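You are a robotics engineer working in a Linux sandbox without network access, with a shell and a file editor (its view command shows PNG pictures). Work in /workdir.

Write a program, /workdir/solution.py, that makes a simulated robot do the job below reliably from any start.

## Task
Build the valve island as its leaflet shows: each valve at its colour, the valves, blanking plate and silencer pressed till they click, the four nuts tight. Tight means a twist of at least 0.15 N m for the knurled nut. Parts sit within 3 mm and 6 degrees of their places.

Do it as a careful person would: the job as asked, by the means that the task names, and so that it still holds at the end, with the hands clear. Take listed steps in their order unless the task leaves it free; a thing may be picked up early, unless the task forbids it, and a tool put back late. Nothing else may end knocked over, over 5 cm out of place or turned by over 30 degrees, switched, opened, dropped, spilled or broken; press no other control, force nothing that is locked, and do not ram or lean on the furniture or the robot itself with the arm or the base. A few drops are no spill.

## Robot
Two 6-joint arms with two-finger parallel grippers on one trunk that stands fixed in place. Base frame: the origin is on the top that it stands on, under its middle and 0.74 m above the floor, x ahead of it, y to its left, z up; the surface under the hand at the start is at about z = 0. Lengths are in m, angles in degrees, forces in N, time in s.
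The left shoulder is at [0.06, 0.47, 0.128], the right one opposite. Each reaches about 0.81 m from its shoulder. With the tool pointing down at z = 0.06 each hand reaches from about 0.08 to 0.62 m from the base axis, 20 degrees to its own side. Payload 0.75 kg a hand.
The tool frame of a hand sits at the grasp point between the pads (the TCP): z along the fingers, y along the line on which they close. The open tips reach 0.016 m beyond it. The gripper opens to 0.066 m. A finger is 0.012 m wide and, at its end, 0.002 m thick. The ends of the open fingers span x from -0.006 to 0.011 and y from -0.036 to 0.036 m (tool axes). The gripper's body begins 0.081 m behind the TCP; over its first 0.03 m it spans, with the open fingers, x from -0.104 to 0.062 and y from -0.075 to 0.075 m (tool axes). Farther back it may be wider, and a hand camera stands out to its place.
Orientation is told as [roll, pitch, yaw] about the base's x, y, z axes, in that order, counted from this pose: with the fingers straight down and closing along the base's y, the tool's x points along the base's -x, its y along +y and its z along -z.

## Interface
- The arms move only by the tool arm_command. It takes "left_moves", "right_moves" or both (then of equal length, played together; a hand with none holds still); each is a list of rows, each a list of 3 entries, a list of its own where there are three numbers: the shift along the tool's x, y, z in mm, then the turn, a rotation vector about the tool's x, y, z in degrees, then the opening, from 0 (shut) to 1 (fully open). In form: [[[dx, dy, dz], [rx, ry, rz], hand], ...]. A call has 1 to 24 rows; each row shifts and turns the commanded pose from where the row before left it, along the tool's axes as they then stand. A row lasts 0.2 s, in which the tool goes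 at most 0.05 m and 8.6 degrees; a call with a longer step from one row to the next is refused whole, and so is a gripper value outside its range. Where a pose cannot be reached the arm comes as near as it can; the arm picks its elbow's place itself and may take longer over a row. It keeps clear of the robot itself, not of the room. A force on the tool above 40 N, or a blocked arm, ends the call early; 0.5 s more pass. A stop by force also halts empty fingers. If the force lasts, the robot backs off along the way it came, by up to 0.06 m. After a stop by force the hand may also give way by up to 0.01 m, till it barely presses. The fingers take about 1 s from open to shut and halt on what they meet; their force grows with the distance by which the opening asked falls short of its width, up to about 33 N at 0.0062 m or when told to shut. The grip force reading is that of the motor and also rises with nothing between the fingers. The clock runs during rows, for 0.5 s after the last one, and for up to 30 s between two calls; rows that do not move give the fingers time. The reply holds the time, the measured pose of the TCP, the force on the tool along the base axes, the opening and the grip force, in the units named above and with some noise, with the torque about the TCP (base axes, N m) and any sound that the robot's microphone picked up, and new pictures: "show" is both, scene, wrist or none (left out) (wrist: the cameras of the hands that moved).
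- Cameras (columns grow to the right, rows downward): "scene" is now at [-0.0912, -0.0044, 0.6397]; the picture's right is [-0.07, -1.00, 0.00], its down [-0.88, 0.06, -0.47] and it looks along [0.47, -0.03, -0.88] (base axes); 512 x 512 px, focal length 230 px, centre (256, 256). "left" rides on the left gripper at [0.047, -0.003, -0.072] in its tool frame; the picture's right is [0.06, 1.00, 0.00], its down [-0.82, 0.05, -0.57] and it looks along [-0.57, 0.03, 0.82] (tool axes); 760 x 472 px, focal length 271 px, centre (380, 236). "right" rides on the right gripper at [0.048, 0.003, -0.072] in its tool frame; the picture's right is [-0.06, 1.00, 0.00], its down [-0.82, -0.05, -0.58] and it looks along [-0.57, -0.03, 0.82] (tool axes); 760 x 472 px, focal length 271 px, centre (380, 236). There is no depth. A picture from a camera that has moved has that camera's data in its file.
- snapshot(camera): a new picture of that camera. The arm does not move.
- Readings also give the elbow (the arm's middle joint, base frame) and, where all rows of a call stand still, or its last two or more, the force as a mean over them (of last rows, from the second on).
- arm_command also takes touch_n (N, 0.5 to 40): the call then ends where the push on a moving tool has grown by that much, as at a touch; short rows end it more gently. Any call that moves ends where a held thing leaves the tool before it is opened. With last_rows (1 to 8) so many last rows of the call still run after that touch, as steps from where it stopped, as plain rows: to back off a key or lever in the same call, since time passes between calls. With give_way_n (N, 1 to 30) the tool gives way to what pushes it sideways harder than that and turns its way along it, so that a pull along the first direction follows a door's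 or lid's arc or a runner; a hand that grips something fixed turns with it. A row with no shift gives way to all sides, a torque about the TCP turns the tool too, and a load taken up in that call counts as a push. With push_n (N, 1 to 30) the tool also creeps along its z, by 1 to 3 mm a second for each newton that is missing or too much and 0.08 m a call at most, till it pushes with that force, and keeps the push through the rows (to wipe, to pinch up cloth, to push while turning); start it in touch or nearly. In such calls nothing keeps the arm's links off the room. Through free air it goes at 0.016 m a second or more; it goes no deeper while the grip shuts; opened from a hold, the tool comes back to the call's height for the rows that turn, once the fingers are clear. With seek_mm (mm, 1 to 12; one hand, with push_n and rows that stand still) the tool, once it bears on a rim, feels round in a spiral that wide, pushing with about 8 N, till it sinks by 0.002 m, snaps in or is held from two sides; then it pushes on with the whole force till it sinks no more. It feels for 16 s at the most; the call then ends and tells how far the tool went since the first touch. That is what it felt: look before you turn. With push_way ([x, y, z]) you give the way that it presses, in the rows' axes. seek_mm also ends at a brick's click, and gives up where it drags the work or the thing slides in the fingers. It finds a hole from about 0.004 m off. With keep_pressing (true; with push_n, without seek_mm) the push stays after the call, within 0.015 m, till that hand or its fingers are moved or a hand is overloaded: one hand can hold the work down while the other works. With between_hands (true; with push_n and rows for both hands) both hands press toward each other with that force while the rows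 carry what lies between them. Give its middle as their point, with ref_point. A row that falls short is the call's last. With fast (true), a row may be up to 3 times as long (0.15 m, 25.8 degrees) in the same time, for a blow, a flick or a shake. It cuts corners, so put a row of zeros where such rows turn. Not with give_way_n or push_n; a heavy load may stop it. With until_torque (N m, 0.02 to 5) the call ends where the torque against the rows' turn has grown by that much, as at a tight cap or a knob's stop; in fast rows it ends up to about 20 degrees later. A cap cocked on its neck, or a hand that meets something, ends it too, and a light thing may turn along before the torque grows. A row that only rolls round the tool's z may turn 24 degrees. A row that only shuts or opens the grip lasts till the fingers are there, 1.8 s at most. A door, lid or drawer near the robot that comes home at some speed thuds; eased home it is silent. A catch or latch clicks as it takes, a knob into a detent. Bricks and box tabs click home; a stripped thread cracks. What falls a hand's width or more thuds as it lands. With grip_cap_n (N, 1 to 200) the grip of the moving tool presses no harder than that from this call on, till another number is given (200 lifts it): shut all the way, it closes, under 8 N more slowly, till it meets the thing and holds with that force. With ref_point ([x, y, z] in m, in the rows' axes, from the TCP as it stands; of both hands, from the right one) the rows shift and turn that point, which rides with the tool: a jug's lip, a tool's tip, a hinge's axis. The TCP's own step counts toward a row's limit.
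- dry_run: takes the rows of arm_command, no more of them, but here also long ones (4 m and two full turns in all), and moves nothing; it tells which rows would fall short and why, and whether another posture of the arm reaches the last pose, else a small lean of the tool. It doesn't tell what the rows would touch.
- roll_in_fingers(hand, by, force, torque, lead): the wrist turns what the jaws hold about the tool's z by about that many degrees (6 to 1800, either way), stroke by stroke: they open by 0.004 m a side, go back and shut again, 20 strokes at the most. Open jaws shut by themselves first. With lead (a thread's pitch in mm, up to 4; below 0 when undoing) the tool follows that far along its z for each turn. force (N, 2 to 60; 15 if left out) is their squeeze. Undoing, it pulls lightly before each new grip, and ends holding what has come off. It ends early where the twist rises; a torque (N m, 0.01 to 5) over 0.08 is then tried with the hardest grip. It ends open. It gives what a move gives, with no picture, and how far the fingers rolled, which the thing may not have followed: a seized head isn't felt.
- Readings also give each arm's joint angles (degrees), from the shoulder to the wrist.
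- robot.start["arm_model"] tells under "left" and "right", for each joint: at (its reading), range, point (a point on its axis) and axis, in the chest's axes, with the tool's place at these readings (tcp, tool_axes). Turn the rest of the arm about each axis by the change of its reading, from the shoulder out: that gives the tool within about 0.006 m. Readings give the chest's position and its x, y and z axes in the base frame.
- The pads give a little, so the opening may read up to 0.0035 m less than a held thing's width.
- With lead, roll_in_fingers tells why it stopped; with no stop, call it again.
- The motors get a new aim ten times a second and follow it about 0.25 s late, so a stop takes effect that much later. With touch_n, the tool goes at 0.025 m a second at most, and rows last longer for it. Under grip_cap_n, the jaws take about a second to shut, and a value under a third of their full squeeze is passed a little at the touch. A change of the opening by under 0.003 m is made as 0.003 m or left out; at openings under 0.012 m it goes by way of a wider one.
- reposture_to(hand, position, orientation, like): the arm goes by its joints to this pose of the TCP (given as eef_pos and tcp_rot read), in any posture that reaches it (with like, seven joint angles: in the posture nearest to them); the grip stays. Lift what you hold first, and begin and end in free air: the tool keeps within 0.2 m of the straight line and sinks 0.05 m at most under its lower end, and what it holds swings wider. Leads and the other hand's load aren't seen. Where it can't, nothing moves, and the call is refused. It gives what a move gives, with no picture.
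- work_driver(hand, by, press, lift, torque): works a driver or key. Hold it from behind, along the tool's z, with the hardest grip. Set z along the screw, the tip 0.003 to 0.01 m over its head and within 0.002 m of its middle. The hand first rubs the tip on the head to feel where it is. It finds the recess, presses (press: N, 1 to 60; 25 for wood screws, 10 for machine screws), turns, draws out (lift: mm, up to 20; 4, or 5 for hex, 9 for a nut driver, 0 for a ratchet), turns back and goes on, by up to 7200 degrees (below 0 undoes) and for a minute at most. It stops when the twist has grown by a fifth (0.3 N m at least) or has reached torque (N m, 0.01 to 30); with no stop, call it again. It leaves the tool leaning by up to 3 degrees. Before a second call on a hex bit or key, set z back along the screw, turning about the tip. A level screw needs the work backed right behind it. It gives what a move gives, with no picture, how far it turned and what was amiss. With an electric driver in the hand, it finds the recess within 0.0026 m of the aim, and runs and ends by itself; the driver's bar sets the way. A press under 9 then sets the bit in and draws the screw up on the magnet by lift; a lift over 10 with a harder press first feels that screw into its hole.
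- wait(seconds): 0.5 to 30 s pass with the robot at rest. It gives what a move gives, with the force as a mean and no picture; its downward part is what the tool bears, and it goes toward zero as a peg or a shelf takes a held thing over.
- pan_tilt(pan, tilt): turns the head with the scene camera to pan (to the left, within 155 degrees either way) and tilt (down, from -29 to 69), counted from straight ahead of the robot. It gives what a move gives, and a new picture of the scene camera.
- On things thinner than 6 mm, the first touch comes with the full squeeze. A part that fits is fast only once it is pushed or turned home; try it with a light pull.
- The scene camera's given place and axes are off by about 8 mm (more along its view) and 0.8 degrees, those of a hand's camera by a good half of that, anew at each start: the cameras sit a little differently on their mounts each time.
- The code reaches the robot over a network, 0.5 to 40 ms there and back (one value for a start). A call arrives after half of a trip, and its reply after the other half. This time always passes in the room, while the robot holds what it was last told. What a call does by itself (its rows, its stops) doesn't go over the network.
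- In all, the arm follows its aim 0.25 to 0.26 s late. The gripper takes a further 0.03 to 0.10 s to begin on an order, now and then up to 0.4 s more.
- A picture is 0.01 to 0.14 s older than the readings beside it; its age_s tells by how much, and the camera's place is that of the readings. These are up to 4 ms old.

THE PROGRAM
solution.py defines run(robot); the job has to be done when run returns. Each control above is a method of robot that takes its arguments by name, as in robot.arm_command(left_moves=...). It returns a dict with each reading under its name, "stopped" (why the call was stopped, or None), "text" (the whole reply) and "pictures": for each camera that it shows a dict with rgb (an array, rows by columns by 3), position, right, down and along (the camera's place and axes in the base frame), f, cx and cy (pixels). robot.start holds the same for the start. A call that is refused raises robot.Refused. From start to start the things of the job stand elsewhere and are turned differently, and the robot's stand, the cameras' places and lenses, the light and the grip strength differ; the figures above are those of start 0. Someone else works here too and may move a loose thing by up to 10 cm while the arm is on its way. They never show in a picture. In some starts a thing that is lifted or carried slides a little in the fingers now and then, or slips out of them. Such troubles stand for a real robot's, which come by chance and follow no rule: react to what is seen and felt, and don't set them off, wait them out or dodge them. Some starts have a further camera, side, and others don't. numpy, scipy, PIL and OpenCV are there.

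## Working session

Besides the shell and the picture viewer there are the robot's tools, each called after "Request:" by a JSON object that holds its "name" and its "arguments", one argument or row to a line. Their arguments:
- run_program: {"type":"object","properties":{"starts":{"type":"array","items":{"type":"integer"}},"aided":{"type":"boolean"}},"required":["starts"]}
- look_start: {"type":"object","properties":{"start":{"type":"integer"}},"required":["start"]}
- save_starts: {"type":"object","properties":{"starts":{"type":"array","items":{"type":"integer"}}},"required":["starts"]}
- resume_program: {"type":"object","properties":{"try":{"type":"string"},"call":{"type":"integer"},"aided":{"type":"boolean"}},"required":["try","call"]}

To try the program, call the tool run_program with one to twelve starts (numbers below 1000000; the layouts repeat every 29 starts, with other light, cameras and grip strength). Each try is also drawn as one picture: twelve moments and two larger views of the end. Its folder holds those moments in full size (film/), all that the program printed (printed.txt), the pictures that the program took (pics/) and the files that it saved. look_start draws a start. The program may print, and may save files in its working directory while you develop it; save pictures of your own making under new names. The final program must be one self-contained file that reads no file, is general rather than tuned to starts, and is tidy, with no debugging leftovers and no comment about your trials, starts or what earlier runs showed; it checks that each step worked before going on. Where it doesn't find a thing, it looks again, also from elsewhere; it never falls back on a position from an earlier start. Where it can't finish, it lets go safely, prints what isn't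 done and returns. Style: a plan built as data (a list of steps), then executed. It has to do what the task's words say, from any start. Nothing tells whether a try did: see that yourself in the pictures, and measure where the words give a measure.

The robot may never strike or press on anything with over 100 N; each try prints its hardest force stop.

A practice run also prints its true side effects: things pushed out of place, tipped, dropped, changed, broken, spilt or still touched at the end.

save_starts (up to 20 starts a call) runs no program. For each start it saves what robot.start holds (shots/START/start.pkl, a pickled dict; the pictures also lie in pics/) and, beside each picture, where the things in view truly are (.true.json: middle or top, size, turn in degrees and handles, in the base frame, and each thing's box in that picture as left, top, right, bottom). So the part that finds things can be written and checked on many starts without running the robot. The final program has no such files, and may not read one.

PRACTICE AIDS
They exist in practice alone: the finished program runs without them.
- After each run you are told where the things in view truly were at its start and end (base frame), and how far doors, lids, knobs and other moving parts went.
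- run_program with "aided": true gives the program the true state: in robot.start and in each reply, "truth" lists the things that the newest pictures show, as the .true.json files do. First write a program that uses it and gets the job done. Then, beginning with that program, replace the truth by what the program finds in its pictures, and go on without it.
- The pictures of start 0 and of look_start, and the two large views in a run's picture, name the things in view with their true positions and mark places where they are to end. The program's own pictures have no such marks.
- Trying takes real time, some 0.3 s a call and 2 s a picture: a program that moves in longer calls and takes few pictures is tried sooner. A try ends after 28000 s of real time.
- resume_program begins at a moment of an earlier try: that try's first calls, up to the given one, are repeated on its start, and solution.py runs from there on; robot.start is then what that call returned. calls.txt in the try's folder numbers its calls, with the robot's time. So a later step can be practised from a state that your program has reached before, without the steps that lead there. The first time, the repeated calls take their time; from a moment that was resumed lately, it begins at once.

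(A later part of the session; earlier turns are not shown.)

```bash
cd /workdir; python3 -c "
import json,pickle
for s in range(29):
    d=pickle.load(open(f'shots/{s}/start.pkl','rb'))
    T={}
    for c in d['pictures']:
        for t in json.load(open(f'shots/{s}/pics/000_{c}.true.json'))['things']:
            T[(t['name'],tuple(t['centre']))]=t
    print('---',s,list(d['pictures']),d['left_eef_pos'],d['right_eef_pos'],d['head pan, tilt'],d['pictures']['scene']['position'],d['pictures']['scene']['f'],d['pictures']['left']['f'],d['chest position'])
    for k in sorted(T):
        t=T[k]; print('   ',t['name'][:12].ljust(12),t['centre'],t['size'] if 'manif' in t['name'] or 'leaf' in t['name'] else '',t['yaw'],t['tilt'])
"
```

```text
--- 0 ['scene', 'right', 'left'] [0.3028, 0.1825, 0.2956] [0.2856, -0.0442, 0.2464] [-3.7, 62.2] [-0.0912 -0.0044  0.6397] 229.5 270.8 [-0.0001, 0.0001, 0.1282]
    blanking pla [0.32, -0.338, 0.01]  14.0 0
    blue valve   [0.324, 0.168, 0.036]  -129.0 0
    green valve  [0.24, 0.111, 0.015]  142.0 90
    knurled nut  [0.388, 0.264, 0.007]  11.0 0
    knurled nut  [0.392, 0.125, 0.007]  -115.0 0
    knurled nut  [0.433, 0.224, 0.007]  160.0 0
    knurled nut  [0.573, 0.143, 0.007]  -13.0 0
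    red valve    [0.131, 0.273, 0.015]  29.0 90
    silencer     [0.448, -0.433, 0.009]  -82.0 91
    solenoid coi [0.2, -0.353, 0.014]  -40.0 0
    solenoid coi [0.213, -0.478, 0.014]  73.0 0
    solenoid coi [0.256, -0.204, 0.014]  29.0 0
    solenoid coi [0.3, -0.512, 0.014]  -150.0 0
    valve island [0.601, -0.124, 0.133] [0.42, 0.193, 0.265] -104.0 0
    valve manifo [0.229, -0.027, 0.025] [0.319, 0.09, 0.05] -172.0 0
    yellow valve [0.24, 0.356, 0.015]  -88.0 90
--- 1 ['scene', 'right', 'left'] [0.3208, 0.1466, 0.2232] [0.3283, -0.1283, 0.2576] [-5.9, 65.2] [-0.0954 -0.0066  0.6363] 247.9 270.8 [-0.0001, 0.0001, 0.1282]
    blanking pla [0.432, -0.254, 0.01]  -78.0 0
    blue valve   [0.061, 0.145, 0.015]  -21.0 90
    green valve  [0.341, 0.068, 0.015]  -167.0 90
    knurled nut  [0.172, 0.134, 0.007]  -73.0 0
    knurled nut  [0.32, 0.147, 0.007]  -75.0 0
    knurled nut  [0.43, 0.117, 0.007]  94.0 0
    knurled nut  [0.447, 0.411, 0.007]  77.0 0
    red valve    [0.318, 0.309, 0.036]  -109.0 0
    silencer     [0.443, -0.411, 0.009]  -79.0 91
    solenoid coi [0.242, -0.457, 0.014]  -10.0 0
    solenoid coi [0.356, -0.165, 0.014]  -81.0 0
    solenoid coi [0.377, -0.32, 0.014]  -164.0 0
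    solenoid coi [0.468, -0.172, 0.014]  -6.0 0
    valve island [0.627, -0.054, 0.133] [0.42, 0.193, 0.265] -92.0 0
    valve manifo [0.185, -0.215, 0.025] [0.319, 0.09, 0.05] 113.0 0
    yellow valve [0.189, 0.341, 0.015]  57.0 90
--- 2 ['scene', 'right', 'left'] [0.3387, 0.2445, 0.2649] [0.3386, -0.0962, 0.2228] [-4.0, 55.6] [-0.0828 -0.0054  0.6482] 205.4 270.8 [-0.0002, -0.0002, 0.1279]
    blanking pla [0.352, -0.298, 0.01]  -69.0 0
    blue valve   [0.325, 0.15, 0.036]  -98.0 0
    green valve  [0.243, 0.116, 0.036]  -110.0 0
    knurled nut  [0.413, 0.119, 0.007]  -1.0 0
    knurled nut  [0.417, 0.285, 0.007]  36.0 0
    knurled nut  [0.449, 0.209, 0.007]  -164.0 0
    red valve    [0.177, 0.233, 0.036]  -85.0 0
    silencer     [0.485, -0.399, 0.009]  -31.0 91
    silencer hol [0.38, -0.405, 0.009]  -90.0 0
    solenoid coi [0.094, -0.213, 0.014]  -74.0 0
    solenoid coi [0.204, -0.319, 0.014]  88.0 0
    solenoid coi [0.248, -0.452, 0.014]  -136.0 0
    solenoid coi [0.273, -0.304, 0.014]  -27.0 0
    valve island [0.635, -0.136, 0.133] [0.42, 0.193, 0.265] -88.0 0
    valve manifo [0.284, -0.087, 0.025] [0.319, 0.09, 0.05] 63.0 0
    yellow valve [0.233, 0.374, 0.015]  118.0 90
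--- 3 ['scene', 'right', 'left'] [0.3649, 0.2024, 0.2234] [0.3347, -0.111, 0.2232] [-2.9, 62.7] [-0.0917 -0.0034  0.6393] 235.0 270.8 [-0.0001, 0.0001, 0.128]
    blanking pla [0.319, -0.336, 0.01]  -93.0 0
    blue valve   [0.188, 0.183, 0.015]  13.0 90
    green valve  [0.271, 0.08, 0.015]  -32.0 90
    knurled nut  [0.266, 0.161, 0.007]  119.0 0
    knurled nut  [0.418, 0.041, 0.007]  151.0 0
    knurled nut  [0.439, 0.206, 0.007]  -71.0 0
    knurled nut  [0.478, 0.146, 0.007]  3.0 0
    red valve    [0.31, 0.271, 0.015]  -123.0 90
    silencer     [0.287, -0.262, 0.009]  -54.0 91
    solenoid coi [0.191, -0.34, 0.014]  -165.0 0
    solenoid coi [0.306, -0.471, 0.014]  19.0 0
    solenoid coi [0.385, -0.499, 0.014]  50.0 0
    solenoid coi [0.447, -0.267, 0.014]  -80.0 0
    valve island [0.6, -0.148, 0.133] [0.42, 0.193, 0.265] -86.0 0
    valve manifo [0.238, -0.103, 0.025] [0.319, 0.09, 0.05] -169.0 0
    yellow valve [0.185, 0.362, 0.015]  13.0 90
--- 4 ['scene', 'right', 'left'] [0.3597, 0.2114, 0.2237] [0.3438, -0.0799, 0.245] [-2.6, 64.5] [-0.0942 -0.0029  0.6371] 223.5 270.8 [0.0, -0.0, 0.128]
    blanking pla [0.28, -0.336, 0.01]  -11.0 0
    blue valve   [0.158, 0.221, 0.015]  -177.0 90
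    green valve  [0.124, 0.081, 0.015]  -44.0 90
    knurled nut  [0.235, 0.177, 0.007]  92.0 0
    knurled nut  [0.245, 0.122, 0.007]  143.0 0
    knurled nut  [0.374, 0.208, 0.007]  71.0 0
    knurled nut  [0.484, 0.379, 0.007]  -106.0 0
    red valve    [0.273, 0.262, 0.015]  26.0 90
    silencer     [0.435, -0.342, 0.009]  -16.0 91
    solenoid coi [0.191, -0.337, 0.014]  -52.0 0
    solenoid coi [0.25, -0.444, 0.014]  -111.0 0
    solenoid coi [0.422, -0.141, 0.014]  -167.0 0
    solenoid coi [0.438, -0.484, 0.014]  53.0 0
    valve island [0.622, -0.079, 0.133] [0.42, 0.193, 0.265] -80.0 0
    valve manifo [0.317, -0.107, 0.025] [0.319, 0.09, 0.05] 97.0 0
    yellow valve [0.199, 0.366, 0.015]  -54.0 90
--- 5 ['scene', 'right', 'left'] [0.3597, 0.3662, 0.2724] [0.2887, -0.012, 0.2225] [-1.6, 66.5] [-0.097  -0.0017  0.6349] 217.1 270.8 [0.0, -0.0001, 0.128]
    blanking pla [0.42, -0.198, 0.01]  114.0 0
    blue valve   [0.293, 0.212, 0.015]  17.0 90
    green valve  [0.164, 0.238, 0.015]  89.0 90
    knurled nut  [0.425, 0.181, 0.007]  154.0 0
    knurled nut  [0.432, 0.46, 0.007]  -140.0 0
    knurled nut  [0.473, 0.261, 0.007]  153.0 0
    knurled nut  [0.565, 0.34, 0.007]  45.0 0
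    red valve    [0.199, 0.374, 0.015]  -48.0 90
    silencer     [0.275, -0.426, 0.009]  118.0 91
    solenoid coi [0.091, -0.237, 0.014]  -39.0 0
    solenoid coi [0.218, -0.267, 0.014]  169.0 0
    solenoid coi [0.275, -0.322, 0.014]  83.0 0
    solenoid coi [0.316, -0.243, 0.014]  -173.0 0
    valve island [0.628, 0.005, 0.133] [0.42, 0.193, 0.265] -83.0 0
    valve manifo [0.299, -0.015, 0.025] [0.319, 0.09, 0.05] -137.0 0
    yellow valve [0.33, 0.415, 0.015]  136.0 90
--- 6 ['scene', 'right', 'left'] [0.309, 0.3708, 0.2501] [0.395, -0.4701, 0.2031] [8.9, 61.1] [-0.0905  0.0108  0.6411] 245.7 270.8 [-0.0, -0.0002, 0.1278]
    blanking pla [0.209, -0.199, 0.01]  -132.0 0
    blue valve   [0.137, 0.294, 0.015]  -65.0 90
    green valve  [0.197, 0.083, 0.015]  -78.0 90
    knurled nut  [0.233, 0.291, 0.007]  -4.0 0
    knurled nut  [0.421, 0.517, 0.007]  134.0 0
    knurled nut  [0.452, 0.413, 0.007]  -75.0 0
    knurled nut  [0.514, 0.213, 0.007]  -92.0 0
    red valve    [0.289, 0.348, 0.036]  -90.0 0
    silencer     [0.23, -0.334, 0.009]  -84.0 91
    silencer hol [0.38, -0.305, 0.009]  -90.0 0
    solenoid coi [0.131, -0.158, 0.014]  -66.0 0
    solenoid coi [0.158, -0.3, 0.014]  180.0 0
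    solenoid coi [0.211, -0.034, 0.014]  -95.0 0
    solenoid coi [0.464, -0.312, 0.014]  -156.0 0
    valve manifo [0.374, 0.029, 0.025] [0.319, 0.09, 0.05] -96.0 0
    yellow valve [0.242, 0.438, 0.015]  2.0 90
--- 7 ['scene', 'right', 'left'] [0.3216, 0.1454, 0.2539] [0.2765, -0.0831, 0.2618] [-1.8, 65.0] [-0.0949 -0.002   0.6364] 195.2 270.8 [-0.0001, -0.0001, 0.128]
    blanking pla [0.202, -0.33, 0.01]  83.0 0
    blue valve   [0.291, 0.162, 0.015]  124.0 90
    green valve  [0.137, 0.093, 0.015]  -51.0 90
    knurled nut  [0.367, 0.465, 0.007]  -67.0 0
    knurled nut  [0.377, 0.191, 0.007]  -112.0 0
    knurled nut  [0.45, 0.219, 0.007]  160.0 0
    red valve    [0.363, 0.307, 0.015]  -94.0 90
    silencer     [0.32, -0.415, 0.009]  -121.0 91
    silencer hol [0.38, -0.405, 0.009]  -90.0 0
    solenoid coi [0.162, -0.151, 0.014]  -62.0 0
    solenoid coi [0.205, -0.461, 0.014]  37.0 0
    solenoid coi [0.417, -0.137, 0.014]  5.0 0
    solenoid coi [0.426, -0.505, 0.014]  90.0 0
    valve island [0.587, -0.127, 0.133] [0.42, 0.193, 0.265] -79.0 0
    valve manifo [0.3, -0.118, 0.025] [0.319, 0.09, 0.05] -86.0 0
    yellow valve [0.096, 0.189, 0.015]  50.0 90
--- 8 ['scene', 'right', 'left'] [0.3265, 0.1325, 0.2552] [0.3216, -0.1448, 0.2239] [-12.3, 64.6] [-0.0958 -0.014   0.637 ] 256.8 270.8 [-0.0001, 0.0001, 0.1281]
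    blanking pla [0.514, -0.366, 0.01]  8.0 0
    blue valve   [0.295, 0.228, 0.015]  175.0 90
    green valve  [0.167, 0.138, 0.015]  -16.0 90
    knurled nut  [0.384, 0.214, 0.007]  -101.0 0
    knurled nut  [0.411, 0.143, 0.007]  60.0 0
    knurled nut  [0.45, 0.281, 0.007]  -103.0 0
    knurled nut  [0.52, 0.267, 0.007]  -123.0 0
    red valve    [0.164, 0.258, 0.015]  -155.0 90
    silencer     [0.41, -0.473, 0.009]  -65.0 91
    solenoid coi [0.182, -0.272, 0.014]  -178.0 0
    solenoid coi [0.184, -0.547, 0.014]  -29.0 0
    solenoid coi [0.251, -0.357, 0.014]  179.0 0
    solenoid coi [0.252, -0.442, 0.014]  -119.0 0
    valve island [0.604, -0.048, 0.133] [0.42, 0.193, 0.265] -95.0 0
    valve manifo [0.33, -0.133, 0.025] [0.319, 0.09, 0.05] -63.0 0
    yellow valve [0.275, 0.341, 0.015]  148.0 90
--- 9 ['scene', 'right', 'left'] [0.3079, 0.1732, 0.2936] [0.3273, -0.1299, 0.2233] [-8.9, 62.6] [-0.0924 -0.0106  0.6393] 202.5 270.8 [0.0, 0.0001, 0.1282]
    blanking pla [0.418, -0.33, 0.01]  -176.0 0
    blue valve   [0.322, 0.208, 0.015]  -68.0 90
    green valve  [0.218, 0.153, 0.015]  96.0 90
    knurled nut  [0.309, 0.126, 0.007]  -2.0 0
    knurled nut  [0.402, 0.146, 0.007]  -10.0 0
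    knurled nut  [0.46, 0.327, 0.007]  71.0 0
    knurled nut  [0.534, 0.391, 0.007]  -178.0 0
    red valve    [0.336, 0.281, 0.036]  -116.0 0
    silencer     [0.274, -0.434, 0.009]  -30.0 91
    solenoid coi [0.096, -0.306, 0.014]  87.0 0
    solenoid coi [0.204, -0.284, 0.014]  -129.0 0
    solenoid coi [0.211, -0.572, 0.014]  -53.0 0
    solenoid coi [0.324, -0.512, 0.014]  -151.0 0
    valve island [0.621, -0.03, 0.133] [0.42, 0.193, 0.265] -100.0 0
    valve manifo [0.338, -0.117, 0.025] [0.319, 0.09, 0.05] 93.0 0
    yellow valve [0.281, 0.421, 0.015]  -122.0 90
--- 10 ['scene', 'right', 'left'] [0.3223, 0.3155, 0.299] [0.3955, -0.469, 0.2035] [3.9, 57.5] [-0.0852  0.0051  0.6457] 190.7 270.8 [-0.0001, 0.0, 0.1278]
    blanking pla [0.423, -0.247, 0.01]  -11.0 0
    blue valve   [0.284, 0.271, 0.015]  44.0 90
    green valve  [0.193, 0.184, 0.015]  -130.0 90
    knurled nut  [0.319, 0.163, 0.007]  -93.0 0
    knurled nut  [0.353, 0.226, 0.007]  -69.0 0
    knurled nut  [0.433, 0.344, 0.007]  97.0 0
    knurled nut  [0.498, 0.423, 0.007]  -57.0 0
    red valve    [0.151, 0.301, 0.015]  142.0 90
    silencer     [0.287, -0.46, 0.009]  -170.0 91
    silencer hol [0.38, -0.355, 0.009]  -90.0 0
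    solenoid coi [0.166, -0.067, 0.014]  -33.0 0
    solenoid coi [0.194, -0.001, 0.014]  55.0 0
    solenoid coi [0.404, -0.146, 0.014]  128.0 0
    solenoid coi [0.455, -0.415, 0.014]  -87.0 0
    valve manifo [0.305, -0.044, 0.025] [0.319, 0.09, 0.05] -87.0 0
    yellow valve [0.256, 0.479, 0.015]  137.0 90
--- 11 ['scene', 'right', 'left'] [0.3544, 0.2209, 0.2236] [0.3486, -0.0545, 0.2224] [0.1, 62.3] [-9.110e-02  1.000e-04  6.397e-01] 209.2 270.8 [0.0001, -0.0, 0.1279]
    blanking pla [0.455, -0.39, 0.01]  -55.0 0
    blue valve   [0.37, 0.11, 0.036]  -104.0 0
    green valve  [0.257, 0.133, 0.015]  115.0 90
    knurled nut  [0.285, 0.437, 0.007]  136.0 0
    knurled nut  [0.336, 0.199, 0.007]  63.0 0
    knurled nut  [0.363, 0.295, 0.007]  -1.0 0
    knurled nut  [0.448, 0.004, 0.007]  161.0 0
    red valve    [0.131, 0.244, 0.015]  -138.0 90
    silencer     [0.348, -0.289, 0.009]  108.0 91
    solenoid coi [0.248, -0.317, 0.014]  -179.0 0
    solenoid coi [0.393, -0.204, 0.014]  -62.0 0
    solenoid coi [0.406, -0.288, 0.014]  70.0 0
    solenoid coi [0.494, -0.475, 0.014]  95.0 0
    valve island [0.585, -0.047, 0.133] [0.42, 0.193, 0.265] -90.0 0
    valve manifo [0.228, -0.113, 0.025] [0.319, 0.09, 0.05] 89.0 0
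    yellow valve [0.223, 0.354, 0.015]  80.0 90
--- 12 ['scene', 'right', 'left'] [0.392, 0.3918, 0.2577] [0.2879, -0.0148, 0.2212] [-0.1, 60.9] [-8.930e-02 -1.000e-04  6.414e-01] 238.7 270.8 [-0.0, -0.0, 0.128]
    blanking pla [0.515, -0.418, 0.01]  -117.0 0
    blue valve   [0.33, 0.22, 0.036]  -55.0 0
    gaskets cart [0.695, 0.44, 0.035]  -86.0 0
    green valve  [0.167, 0.091, 0.015]  -61.0 90
    knurled nut  [0.383, 0.411, 0.007]  110.0 0
    knurled nut  [0.401, 0.108, 0.007]  -98.0 0
    knurled nut  [0.466, 0.063, 0.007]  -122.0 0
    knurled nut  [0.478, 0.283, 0.007]  97.0 0
    red valve    [0.321, 0.299, 0.036]  -65.0 0
    silencer     [0.323, -0.388, 0.009]  -65.0 91
    solenoid coi [0.171, -0.249, 0.014]  -81.0 0
    solenoid coi [0.185, -0.024, 0.014]  -44.0 0
    solenoid coi [0.398, -0.043, 0.014]  10.0 0
    solenoid coi [0.411, -0.255, 0.014]  -106.0 0
    valve manifo [0.309, -0.112, 0.025] [0.319, 0.09, 0.05] -88.0 0
    yellow valve [0.19, 0.272, 0.015]  70.0 90
--- 13 ['scene', 'right', 'left'] [0.3204, 0.1477, 0.264] [0.3379, -0.0999, 0.2216] [-10.1, 59.1] [-0.0881 -0.0128  0.6436] 216.7 270.8 [-0.0001, -0.0001, 0.1281]
    blanking pla [0.501, -0.401, 0.01]  71.0 0
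    blue valve   [0.269, 0.144, 0.036]  -103.0 0
    green valve  [0.228, 0.04, 0.015]  -103.0 90
    knurled nut  [0.334, 0.141, 0.007]  104.0 0
    knurled nut  [0.354, 0.252, 0.007]  -74.0 0
    knurled nut  [0.464, -0.032, 0.007]  -132.0 0
    knurled nut  [0.511, 0.309, 0.007]  -137.0 0
    red valve    [0.114, 0.225, 0.015]  -78.0 90
    silencer     [0.466, -0.479, 0.009]  57.0 91
    solenoid coi [0.188, -0.253, 0.014]  148.0 0
    solenoid coi [0.32, -0.586, 0.014]  -166.0 0
    solenoid coi [0.399, -0.291, 0.014]  87.0 0
    solenoid coi [0.478, -0.203, 0.014]  64.0 0
    valve island [0.636, -0.131, 0.133] [0.42, 0.193, 0.265] -84.0 0
    valve manifo [0.341, -0.094, 0.025] [0.319, 0.09, 0.05] -89.0 0
    yellow valve [0.276, 0.341, 0.015]  119.0 90
--- 14 ['scene', 'right', 'left'] [0.3206, 0.1466, 0.2235] [0.342, -0.0854, 0.222] [-7.7, 54.4] [-0.082  -0.0106  0.6498] 249.2 270.8 [-0.0001, -0.0, 0.128]
    blanking pla [0.408, -0.246, 0.01]  38.0 0
    blue valve   [0.241, 0.165, 0.015]  169.0 90
    green valve  [0.421, 0.069, 0.015]  166.0 90
    knurled nut  [0.317, 0.106, 0.007]  98.0 0
    knurled nut  [0.524, 0.37, 0.007]  51.0 0
    knurled nut  [0.554, 0.125, 0.007]  82.0 0
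    knurled nut  [0.556, 0.239, 0.007]  -149.0 0
    red valve    [0.338, 0.298, 0.015]  -48.0 90
    silencer     [0.338, -0.327, 0.009]  -43.0 91
    solenoid coi [0.215, -0.543, 0.014]  -158.0 0
    solenoid coi [0.253, -0.33, 0.014]  166.0 0
    solenoid coi [0.413, -0.547, 0.014]  -82.0 0
    solenoid coi [0.461, -0.336, 0.014]  31.0 0
    valve island [0.622, -0.185, 0.133] [0.42, 0.193, 0.265] -84.0 0
    valve manifo [0.22, -0.122, 0.025] [0.319, 0.09, 0.05] -54.0 0
    yellow valve [0.32, 0.423, 0.015]  162.0 90
--- 15 ['scene', 'right', 'left'] [0.3452, 0.3728, 0.2905] [0.3952, -0.4694, 0.2034] [8.4, 62.7] [-0.0924  0.0099  0.6391] 216.9 270.8 [-0.0001, 0.0, 0.1281]
    blanking pla [0.278, -0.259, 0.01]  171.0 0
    blue valve   [0.236, 0.261, 0.015]  -141.0 90
    green valve  [0.126, 0.216, 0.015]  -51.0 90
    knurled nut  [0.324, 0.215, 0.007]  62.0 0
    knurled nut  [0.397, 0.33, 0.007]  -95.0 0
    knurled nut  [0.4, 0.484, 0.007]  30.0 0
    knurled nut  [0.427, 0.215, 0.007]  168.0 0
    red valve    [0.213, 0.405, 0.015]  -162.0 90
    silencer     [0.403, -0.404, 0.009]  123.0 91
    silencer hol [0.38, -0.305, 0.009]  -90.0 0
    solenoid coi [0.268, -0.026, 0.014]  50.0 0
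    solenoid coi [0.283, -0.143, 0.014]  29.0 0
    solenoid coi [0.341, -0.015, 0.014]  -124.0 0
    solenoid coi [0.436, -0.106, 0.014]  -85.0 0
    valve manifo [0.248, 0.095, 0.025] [0.319, 0.09, 0.05] 177.0 0
    yellow valve [0.295, 0.53, 0.015]  -58.0 90
--- 16 ['scene', 'right', 'left'] [0.2878, 0.3038, 0.3176] [0.2889, 0.0002, 0.2246] [-3.7, 58.6] [-0.0864 -0.0047  0.6443] 257.7 270.8 [0.0001, 0.0001, 0.1278]
    blanking pla [0.326, -0.331, 0.01]  -175.0 0
    blue valve   [0.119, 0.154, 0.015]  121.0 90
    green valve  [0.335, -0.016, 0.015]  -56.0 90
    knurled nut  [0.233, 0.202, 0.007]  -3.0 0
    knurled nut  [0.296, 0.054, 0.007]  102.0 0
    knurled nut  [0.391, 0.32, 0.007]  35.0 0
    knurled nut  [0.401, 0.196, 0.007]  -178.0 0
    red valve    [0.094, 0.253, 0.015]  -33.0 90
    silencer     [0.439, -0.43, 0.009]  147.0 91
    solenoid coi [0.204, -0.306, 0.014]  169.0 0
    solenoid coi [0.218, -0.515, 0.014]  77.0 0
    solenoid coi [0.282, -0.097, 0.014]  -117.0 0
    solenoid coi [0.334, -0.181, 0.014]  137.0 0
    valve island [0.567, -0.056, 0.133] [0.42, 0.193, 0.265] -97.0 0
    valve manifo [0.145, -0.09, 0.025] [0.319, 0.09, 0.05] -90.0 0
    yellow valve [0.227, 0.387, 0.015]  -176.0 90
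--- 17 ['scene', 'right', 'left'] [0.306, 0.3536, 0.2826] [0.289, 0.0025, 0.2212] [15.1, 60.0] [-0.0906  0.0187  0.6426] 198.7 270.8 [-0.0001, 0.0, 0.128]
    blanking pla [0.399, -0.088, 0.01]  -110.0 0
    blue valve   [0.032, 0.285, 0.015]  -14.0 90
    green valve  [0.137, 0.174, 0.015]  -6.0 90
    knurled nut  [0.261, 0.279, 0.007]  -87.0 0
    knurled nut  [0.309, 0.433, 0.007]  162.0 0
    knurled nut  [0.33, 0.22, 0.007]  172.0 0
    knurled nut  [0.462, 0.371, 0.007]  -53.0 0
    red valve    [0.387, 0.288, 0.015]  23.0 90
    silencer     [0.371, -0.204, 0.009]  59.0 91
    solenoid coi [0.1, -0.172, 0.014]  -85.0 0
    solenoid coi [0.133, -0.097, 0.014]  -98.0 0
    solenoid coi [0.177, 0.014, 0.014]  -25.0 0
    solenoid coi [0.273, -0.214, 0.014]  -90.0 0
    valve island [0.588, -0.03, 0.133] [0.42, 0.193, 0.265] -87.0 0
    valve manifo [0.289, 0.018, 0.025] [0.319, 0.09, 0.05] -87.0 0
    yellow valve [0.239, 0.461, 0.015]  -58.0 90
--- 18 ['scene', 'right', 'left'] [0.3693, 0.4266, 0.2847] [0.3954, -0.4697, 0.2032] [9.7, 65.5] [-0.0965  0.0108  0.636 ] 208.7 270.8 [-0.0002, 0.0001, 0.128]
    blanking pla [0.26, -0.142, 0.01]  -73.0 0
    blue valve   [0.181, 0.258, 0.036]  -79.0 0
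    green valve  [0.286, 0.254, 0.036]  -94.0 0
    knurled nut  [0.387, 0.293, 0.007]  -138.0 0
    knurled nut  [0.433, 0.198, 0.007]  -5.0 0
    knurled nut  [0.445, 0.381, 0.007]  33.0 0
    knurled nut  [0.543, 0.283, 0.007]  -11.0 0
    red valve    [0.327, 0.367, 0.015]  -151.0 90
    silencer     [0.532, -0.294, 0.009]  -20.0 91
    silencer hol [0.38, -0.305, 0.009]  -90.0 0
    solenoid coi [0.127, -0.308, 0.014]  -120.0 0
    solenoid coi [0.254, -0.252, 0.014]  26.0 0
    solenoid coi [0.465, -0.161, 0.014]  -51.0 0
    solenoid coi [0.497, -0.24, 0.014]  -99.0 0
    valve manifo [0.244, 0.068, 0.025] [0.319, 0.09, 0.05] 39.0 0
    yellow valve [0.315, 0.499, 0.015]  162.0 90
--- 19 ['scene', 'right', 'left'] [0.3675, 0.1974, 0.2226] [0.2844, -0.049, 0.2646] [-6.2, 66.5] [-0.0973 -0.0067  0.6348] 235.1 270.8 [0.0, 0.0001, 0.128]
    blanking pla [0.43, -0.126, 0.01]  81.0 0
    blue valve   [0.38, 0.131, 0.036]  -69.0 0
    green valve  [0.21, 0.106, 0.015]  -68.0 90
    knurled nut  [0.263, 0.317, 0.007]  -67.0 0
    knurled nut  [0.303, 0.103, 0.007]  20.0 0
    knurled nut  [0.368, 0.295, 0.007]  161.0 0
    knurled nut  [0.449, 0.057, 0.007]  155.0 0
    push fitting [0.687, 0.275, 0.025]  -93.0 0
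    red valve    [0.103, 0.14, 0.015]  -64.0 90
    silencer     [0.465, -0.386, 0.009]  -76.0 91
    solenoid coi [0.146, -0.185, 0.014]  60.0 0
    solenoid coi [0.196, -0.121, 0.014]  27.0 0
    solenoid coi [0.226, -0.436, 0.014]  42.0 0
    solenoid coi [0.35, -0.343, 0.014]  66.0 0
    valve manifo [0.322, -0.092, 0.025] [0.319, 0.09, 0.05] -90.0 0
    yellow valve [0.196, 0.294, 0.015]  133.0 90
--- 20 ['scene', 'right', 'left'] [0.3742, 0.4456, 0.2806] [0.3958, -0.4693, 0.2034] [12.0, 64.7] [-0.0958  0.0136  0.6369] 203.5 270.8 [0.0001, 0.0001, 0.128]
    blanking pla [0.522, -0.285, 0.01]  -70.0 0
    blue valve   [0.209, 0.334, 0.036]  -89.0 0
    green valve  [0.3, 0.236, 0.036]  -112.0 0
    knurled nut  [0.325, 0.527, 0.007]  0.0 0
    knurled nut  [0.379, 0.23, 0.007]  -83.0 0
    knurled nut  [0.44, 0.312, 0.007]  59.0 0
    knurled nut  [0.547, 0.342, 0.007]  -164.0 0
    red valve    [0.325, 0.402, 0.015]  151.0 90
    silencer     [0.306, -0.358, 0.009]  -128.0 91
    silencer hol [0.38, -0.305, 0.009]  -90.0 0
    solenoid coi [0.095, -0.008, 0.014]  69.0 0
    solenoid coi [0.247, -0.04, 0.014]  160.0 0
    solenoid coi [0.344, -0.176, 0.014]  -28.0 0
    solenoid coi [0.52, -0.405, 0.014]  137.0 0
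    valve manifo [0.278, 0.11, 0.025] [0.319, 0.09, 0.05] -12.0 0
    yellow valve [0.204, 0.556, 0.015]  159.0 90
--- 21 ['scene', 'right', 'left'] [0.3465, 0.2335, 0.2444] [0.2887, -0.0128, 0.2218] [-4.8, 53.3] [-0.0801 -0.0066  0.6514] 228.7 270.8 [0.0, -0.0001, 0.1281]
    blanking pla [0.363, -0.28, 0.01]  127.0 0
    blue valve   [0.143, 0.3, 0.015]  -144.0 90
    green valve  [0.201, 0.001, 0.015]  -100.0 90
    knurled nut  [0.276, 0.295, 0.007]  -84.0 0
    knurled nut  [0.31, 0.346, 0.007]  -120.0 0
    knurled nut  [0.327, 0.236, 0.007]  40.0 0
    knurled nut  [0.385, 0.195, 0.007]  -13.0 0
    red valve    [0.238, 0.223, 0.036]  -86.0 0
    silencer     [0.343, -0.452, 0.009]  117.0 91
    solenoid coi [0.212, -0.483, 0.014]  -26.0 0
    solenoid coi [0.232, -0.191, 0.014]  6.0 0
    solenoid coi [0.269, -0.374, 0.014]  -129.0 0
    solenoid coi [0.279, -0.271, 0.014]  -102.0 0
    valve island [0.621, -0.111, 0.133] [0.42, 0.193, 0.265] -92.0 0
    valve manifo [0.384, -0.055, 0.025] [0.319, 0.09, 0.05] -73.0 0
    yellow valve [0.273, 0.423, 0.015]  -50.0 90
--- 22 ['scene', 'right', 'left'] [0.3996, 0.4482, 0.2657] [0.2893, -0.0004, 0.2218] [6.9, 68.8] [-0.1007  0.0072  0.6324] 208.4 270.8 [0.0001, -0.0001, 0.1281]
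    blanking pla [0.284, -0.237, 0.01]  -67.0 0
    blue valve   [0.016, 0.302, 0.015]  90.0 90
    green valve  [0.1, 0.206, 0.015]  17.0 90
    knurled nut  [0.207, 0.236, 0.007]  -3.0 0
    knurled nut  [0.28, 0.255, 0.007]  -115.0 0
    knurled nut  [0.298, 0.183, 0.007]  165.0 0
    knurled nut  [0.386, 0.295, 0.007]  -180.0 0
    red valve    [0.227, 0.344, 0.015]  -162.0 90
    silencer     [0.238, -0.421, 0.009]  148.0 91
    solenoid coi [0.117, -0.216, 0.014]  145.0 0
    solenoid coi [0.124, 0.002, 0.014]  109.0 0
    solenoid coi [0.203, -0.281, 0.014]  5.0 0
    solenoid coi [0.308, -0.112, 0.014]  -57.0 0
    valve island [0.518, 0.028, 0.133] [0.42, 0.193, 0.265] -95.0 0
    valve manifo [0.214, 0.016, 0.025] [0.319, 0.09, 0.05] -90.0 0
    yellow valve [0.304, 0.514, 0.015]  139.0 90
--- 23 ['scene', 'right', 'left'] [0.2873, 0.2067, 0.2859] [0.3516, -0.0389, 0.2236] [-1.2, 65.3] [-0.0952 -0.0014  0.6362] 231.1 270.8 [-0.0001, -0.0, 0.128]
    blanking pla [0.462, -0.318, 0.01]  -22.0 0
    blue valve   [0.197, 0.258, 0.015]  -166.0 90
    green valve  [0.338, 0.044, 0.036]  -105.0 0
    knurled nut  [0.296, 0.403, 0.007]  147.0 0
    knurled nut  [0.344, 0.137, 0.007]  -50.0 0
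    knurled nut  [0.377, 0.194, 0.007]  81.0 0
    knurled nut  [0.497, 0.267, 0.007]  114.0 0
    red valve    [0.295, 0.29, 0.036]  -83.0 0
    silencer     [0.417, -0.486, 0.009]  167.0 91
    solenoid coi [0.054, -0.176, 0.014]  89.0 0
    solenoid coi [0.29, -0.352, 0.014]  -27.0 0
    solenoid coi [0.333, -0.277, 0.014]  70.0 0
    solenoid coi [0.393, -0.16, 0.014]  45.0 0
    valve island [0.627, -0.026, 0.133] [0.42, 0.193, 0.265] -87.0 0
    valve manifo [0.204, -0.091, 0.025] [0.319, 0.09, 0.05] -103.0 0
    yellow valve [0.087, 0.231, 0.015]  129.0 90
--- 24 ['scene', 'right', 'left'] [0.2729, 0.3176, 0.3474] [0.2892, 0.0022, 0.2221] [8.0, 58.1] [-0.0864  0.0103  0.6449] 218.7 270.8 [0.0, -0.0001, 0.128]
    blanking pla [0.353, -0.166, 0.01]  53.0 0
    blue valve   [0.204, 0.33, 0.036]  -92.0 0
    green valve  [0.177, 0.279, 0.036]  -81.0 0
    knurled nut  [0.334, 0.364, 0.007]  115.0 0
    knurled nut  [0.404, 0.25, 0.007]  80.0 0
    knurled nut  [0.44, 0.373, 0.007]  -86.0 0
    knurled nut  [0.449, 0.479, 0.007]  173.0 0
    red valve    [0.24, 0.478, 0.015]  -66.0 90
    silencer     [0.377, -0.322, 0.009]  -87.0 91
    solenoid coi [0.241, -0.115, 0.014]  -20.0 0
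    solenoid coi [0.317, -0.251, 0.014]  -60.0 0
    solenoid coi [0.354, -0.398, 0.014]  -137.0 0
    solenoid coi [0.447, -0.294, 0.014]  -172.0 0
    valve island [0.58, 0.035, 0.133] [0.42, 0.193, 0.265] -76.0 0
    valve manifo [0.22, 0.097, 0.025] [0.319, 0.09, 0.05] -136.0 0
    yellow valve [0.339, 0.449, 0.015]  47.0 90
--- 25 ['scene', 'right', 'left'] [0.3913, 0.2708, 0.224] [0.3451, -0.0727, 0.2224] [-3.2, 64.5] [-0.0942 -0.0037  0.6372] 216.5 270.8 [-0.0001, -0.0, 0.1279]
    blanking pla [0.398, -0.26, 0.01]  96.0 0
    blue valve   [0.099, 0.245, 0.015]  -152.0 90
    green valve  [0.283, 0.135, 0.015]  -156.0 90
    knurled nut  [0.196, 0.102, 0.007]  -86.0 0
    knurled nut  [0.284, 0.291, 0.007]  -106.0 0
    knurled nut  [0.399, 0.232, 0.007]  0.0 0
    knurled nut  [0.422, 0.163, 0.007]  -171.0 0
    red valve    [0.201, 0.299, 0.036]  -95.0 0
    silencer     [0.481, -0.446, 0.009]  -8.0 91
    solenoid coi [0.215, -0.333, 0.014]  97.0 0
    solenoid coi [0.236, -0.165, 0.014]  -6.0 0
    solenoid coi [0.316, -0.31, 0.014]  45.0 0
    solenoid coi [0.436, -0.535, 0.014]  155.0 0
    valve island [0.58, -0.028, 0.133] [0.42, 0.193, 0.265] -82.0 0
    valve manifo [0.247, 0.003, 0.025] [0.319, 0.09, 0.05] 170.0 0
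    yellow valve [0.248, 0.399, 0.015]  109.0 90
--- 26 ['scene', 'right', 'left'] [0.3288, 0.1275, 0.2233] [0.3165, -0.1552, 0.224] [-5.8, 60.7] [-0.0894 -0.0072  0.6416] 236.7 270.8 [0.0001, 0.0001, 0.1277]
    blanking pla [0.406, -0.305, 0.01]  -38.0 0
    blue valve   [0.292, 0.165, 0.036]  -106.0 0
    green valve  [0.178, 0.127, 0.015]  -170.0 90
    knurled nut  [0.373, -0.002, 0.007]  148.0 0
    knurled nut  [0.383, 0.349, 0.007]  -23.0 0
    knurled nut  [0.395, 0.181, 0.007]  9.0 0
    knurled nut  [0.477, 0.189, 0.007]  85.0 0
    red valve    [0.212, 0.247, 0.015]  -160.0 90
    silencer     [0.559, -0.333, 0.009]  -75.0 91
    silencer hol [0.38, -0.405, 0.009]  -90.0 0
    solenoid coi [0.288, -0.448, 0.014]  131.0 0
    solenoid coi [0.371, -0.22, 0.014]  -147.0 0
    solenoid coi [0.385, -0.075, 0.014]  -123.0 0
    solenoid coi [0.435, -0.58, 0.014]  -101.0 0
    valve manifo [0.169, -0.124, 0.025] [0.319, 0.09, 0.05] -108.0 0
    yellow valve [0.089, 0.275, 0.015]  -114.0 90
--- 27 ['scene', 'right', 'left'] [0.3491, 0.23, 0.2515] [0.2856, -0.0428, 0.2461] [-10.9, 57.8] [-0.0866 -0.0141  0.6453] 205.9 270.8 [-0.0, -0.0001, 0.1281]
    blanking pla [0.322, -0.226, 0.01]  -64.0 0
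    blue valve   [0.375, 0.158, 0.036]  -100.0 0
    green valve  [0.108, 0.062, 0.015]  -131.0 90
    knurled nut  [0.294, 0.125, 0.007]  2.0 0
    knurled nut  [0.308, 0.078, 0.007]  -4.0 0
    knurled nut  [0.428, 0.093, 0.007]  129.0 0
    knurled nut  [0.449, 0.235, 0.007]  -60.0 0
    red valve    [0.209, 0.256, 0.015]  -144.0 90
    silencer     [0.444, -0.313, 0.009]  -73.0 91
    solenoid coi [0.176, -0.567, 0.014]  -27.0 0
    solenoid coi [0.214, -0.209, 0.014]  -152.0 0
    solenoid coi [0.281, -0.43, 0.014]  167.0 0
    solenoid coi [0.435, -0.448, 0.014]  1.0 0
    valve island [0.615, -0.05, 0.133] [0.42, 0.193, 0.265] -83.0 0
    valve manifo [0.282, -0.085, 0.025] [0.319, 0.09, 0.05] 166.0 0
    yellow valve [0.229, 0.382, 0.015]  -131.0 90
--- 28 ['scene', 'right', 'left'] [0.3038, 0.1805, 0.2977] [0.345, -0.0767, 0.2225] [-5.7, 61.0] [-0.0898 -0.007   0.6412] 200.3 270.8 [0.0002, 0.0001, 0.1278]
    blanking pla [0.325, -0.166, 0.01]  156.0 0
    blue valve   [0.22, 0.232, 0.036]  -77.0 0
    green valve  [0.22, 0.132, 0.015]  32.0 90
    knurled nut  [0.398, 0.2, 0.007]  -79.0 0
    knurled nut  [0.444, 0.361, 0.007]  137.0 0
    knurled nut  [0.448, 0.149, 0.007]  126.0 0
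    knurled nut  [0.479, 0.225, 0.007]  -175.0 0
    red valve    [0.112, 0.122, 0.015]  134.0 90
    silencer     [0.455, -0.458, 0.009]  -24.0 91
    solenoid coi [0.257, -0.124, 0.014]  128.0 0
    solenoid coi [0.271, -0.466, 0.014]  -175.0 0
    solenoid coi [0.384, -0.304, 0.014]  -167.0 0
    solenoid coi [0.443, -0.396, 0.014]  114.0 0
    valve island [0.622, -0.172, 0.133] [0.42, 0.193, 0.265] -85.0 0
    valve manifo [0.317, 0.012, 0.025] [0.319, 0.09, 0.05] -2.0 0
    yellow valve [0.167, 0.312, 0.015]  56.0 90
```

```bash
cd /workdir; mkdir -p v; python3 -c "
import cv2,numpy as np
def mont(ss,name):
    ims=[]
    for s in ss:
        im=cv2.imread(f'shots/{s}/pics/000_scene.png')[60:400,40:480]
        im=cv2.resize(im,None,fx=1.5,fy=1.5,interpolation=cv2.INTER_CUBIC)
        cv2.putText(im,str(s),(5,25),0,0.9,(0,0,255),2); ims.append(im)
    cv2.imwrite(name,np.vstack([np.hstack(ims[i:i+3]) for i in range(0,len(ims),3)]))
mont(range(0,9),'v/m0.png');mont(range(9,18),'v/m1.png');mont(range(18,27),'v/m2.png')
"
```

```text
(no output)
```

View /workdir/v/m0.png

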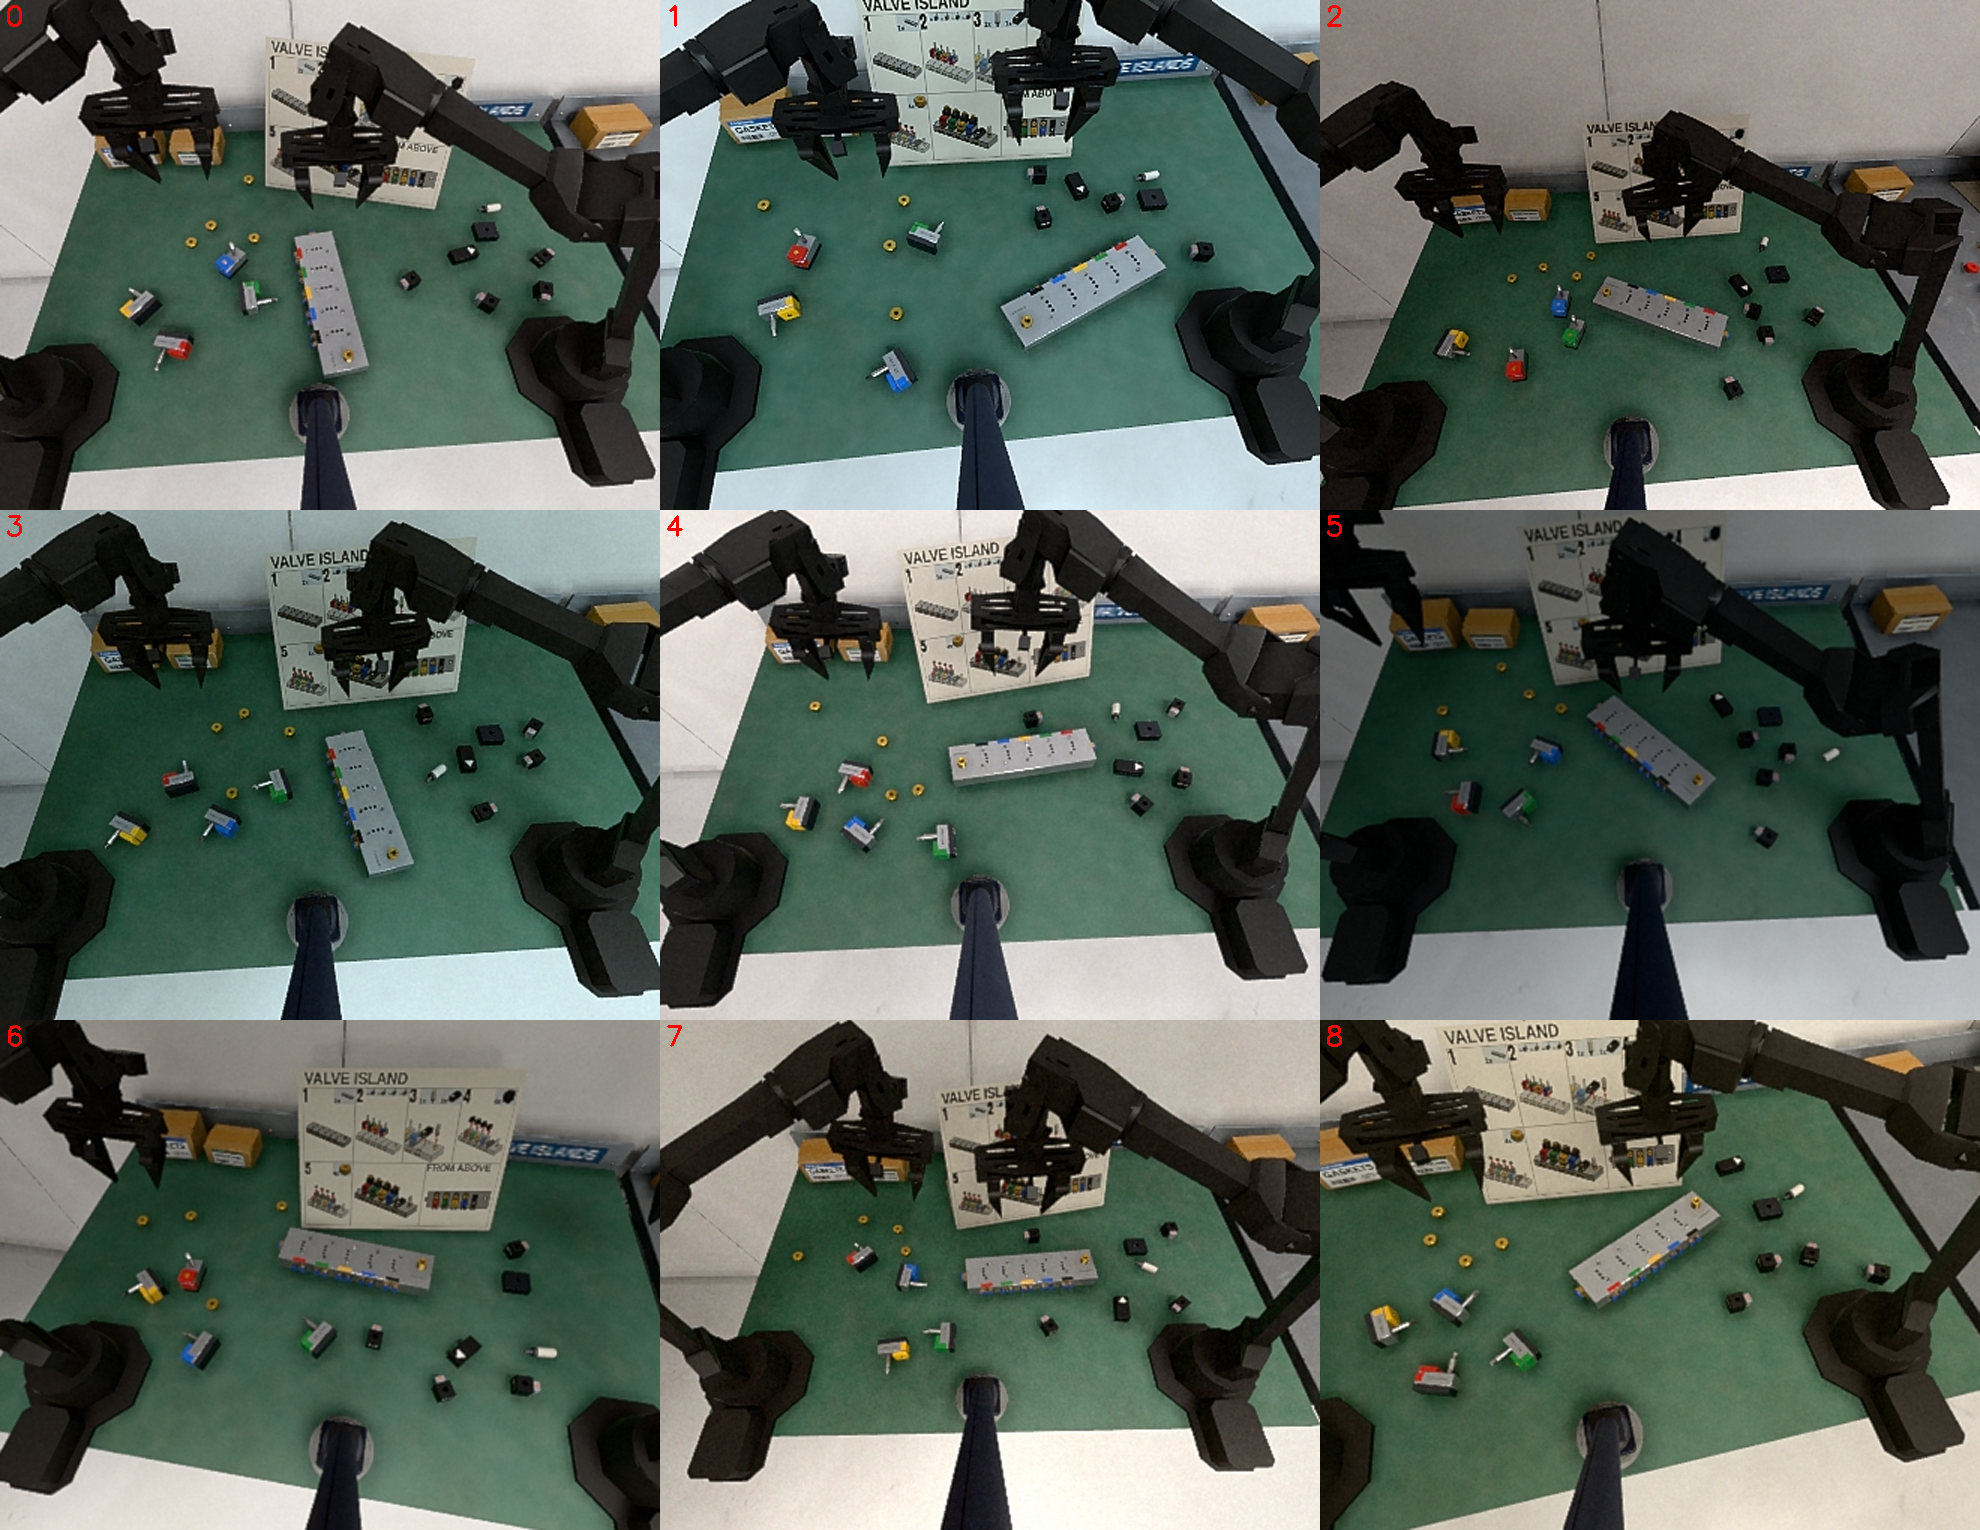

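Request:
{"name": "look_start", "arguments": {
  "start": 2
}}

```text
time_s: 0.0
left_eef_pos: [0.3387, 0.2445, 0.2649]
left_tcp_rot: [0.5, 0.7, -0.2]
left_ft_force: [0.9, -0.1, 0.1]
left_moment: [-0.05, -0.05, 0.0]
left_finger_gap: 0.0659
left_gripper_force: 0.0
left_joint angles: [38.9, 0.8, 0.0, 82.0, 0.1, 98.1, 38.7]
left_elbow: [0.11, 0.4299, 0.4271]
right_eef_pos: [0.3386, -0.0962, 0.2228]
right_tcp_rot: [-0.7, 0.7, 0.3]
right_ft_force: [0.3, 0.8, -0.3]
right_moment: [0.04, -0.03, -0.01]
right_finger_gap: 0.0659
right_gripper_force: 0.0
right_joint angles: [53.2, 23.1, 0.0, 58.8, 0.2, 99.0, 52.9]
right_elbow: [0.1631, -0.3321, 0.3809]
chest position: [-0.0002, -0.0002, 0.1279]
chest axes: [[1.0, -0.0002, 0.0], [0.0002, 1.0, 0.0], [0.0, 0.0, 1.0]]
head pan, tilt: [-4.0, 55.6]
pictures: runs/003_start2/pics/000_scene.png, runs/003_start2/pics/000_right.png, runs/003_start2/pics/000_left.png
```

```bash
cd /workdir; cat > base.py <<'EOF'
import math, pickle, time, os, sys
import numpy as np, cv2
from scipy.spatial.transform import Rotation as Rot
R0=np.diag([-1.,1.,-1.])
def rpy(r,p,y): return Rot.from_euler('xyz',[r,p,y],degrees=True).as_matrix()@R0
def rv(v): return Rot.from_rotvec(np.asarray(v,float)).as_matrix()
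def logR(R): return Rot.from_matrix(R).as_rotvec()
class Ex:
    def __init__(s,robot):
        s.r=robot; s.last=robot.start; s.log=[]; s.grip={'left':1.,'right':1.}
    def pose(s,h):
        return np.array(s.last[h+'_eef_pos']),rpy(*s.last[h+'_tcp_rot'])
    def call(s,name,**k):
        o=getattr(s.r,name)(**k)
        if 'left_eef_pos' in o or 'right_eef_pos' in o: s.last={**s.last,**o}
        s.log.append((name,k,o)); return o
    def go(s,h,p,R=None,grip=None,step=0.04,astep=8,still=0,**k):
        p0,Ra=s.pose(h); p=np.array(p,float)
        if R is None: R=Ra
        if grip is not None: s.grip[h]=grip
        w=logR(Ra.T@R)
        n=max(1,math.ceil(np.linalg.norm(p-p0)/step),math.ceil(np.degrees(np.linalg.norm(w))/astep))
        rows=[[[float(x) for x in (Ra@rv(w*i/n)).T@(p-p0)/n*1000],[float(x) for x in np.degrees(w/n)],s.grip[h]] for i in range(n)]
        rows+=[[[0,0,0],[0,0,0],s.grip[h]]]*still
        for i in range(0,len(rows),24):
            o=s.call('arm_command',**{h+'_moves':rows[i:i+24]},**k)
            if o['stopped']: print('STOP',o['stopped']); break
        q,Rq=s.pose(h)
        print(h,'go',np.round(p,4),'err mm',np.round((q-p)*1000,1),'deg',np.round(np.degrees(logR(Rq@R.T)),1),'F',o[h+'_ft_force'],'q',o[h+'_joint angles'],'t',o['time_s'])
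        return o
    def snap(s,c): return s.call('snapshot',camera=c)
    def save(s,n='log.pkl'): pickle.dump((s.r.start,s.log),open(n,'wb'))
EOF
cat > solution.py <<'EOF'
import sys,os
print(os.getcwd(), os.listdir('.'), os.path.exists('/workdir/base.py'))
EOF
cat base.py > solution.py; cat >> solution.py <<'EOF'
def run(robot):
    print(os.getcwd(), os.listdir('.'), os.path.exists('/workdir/base.py'))
    e=Ex(robot); t=time.time()
    print(robot.start.get('truth'))
    e.go('left',[0.3,0.4,0.25],rpy(0,0,0))
    # leaflet with the right hand
    e.go('right',[0.33,-0.15,0.2],rpy(0,-20,0)); o=e.snap('right'); print(o['text'],o.keys())
    e.go('right',[0.45,-0.05,0.17],rpy(0,-30,0)); e.snap('right')
    e.go('right',[0.47,-0.22,0.17],rpy(0,-30,0)); e.snap('right')
    o=e.call('pan_tilt',pan=-10,tilt=40); print(o['text'])
    print(time.time()-t)
    e.save()
EOF
```

```text
(no output)
```

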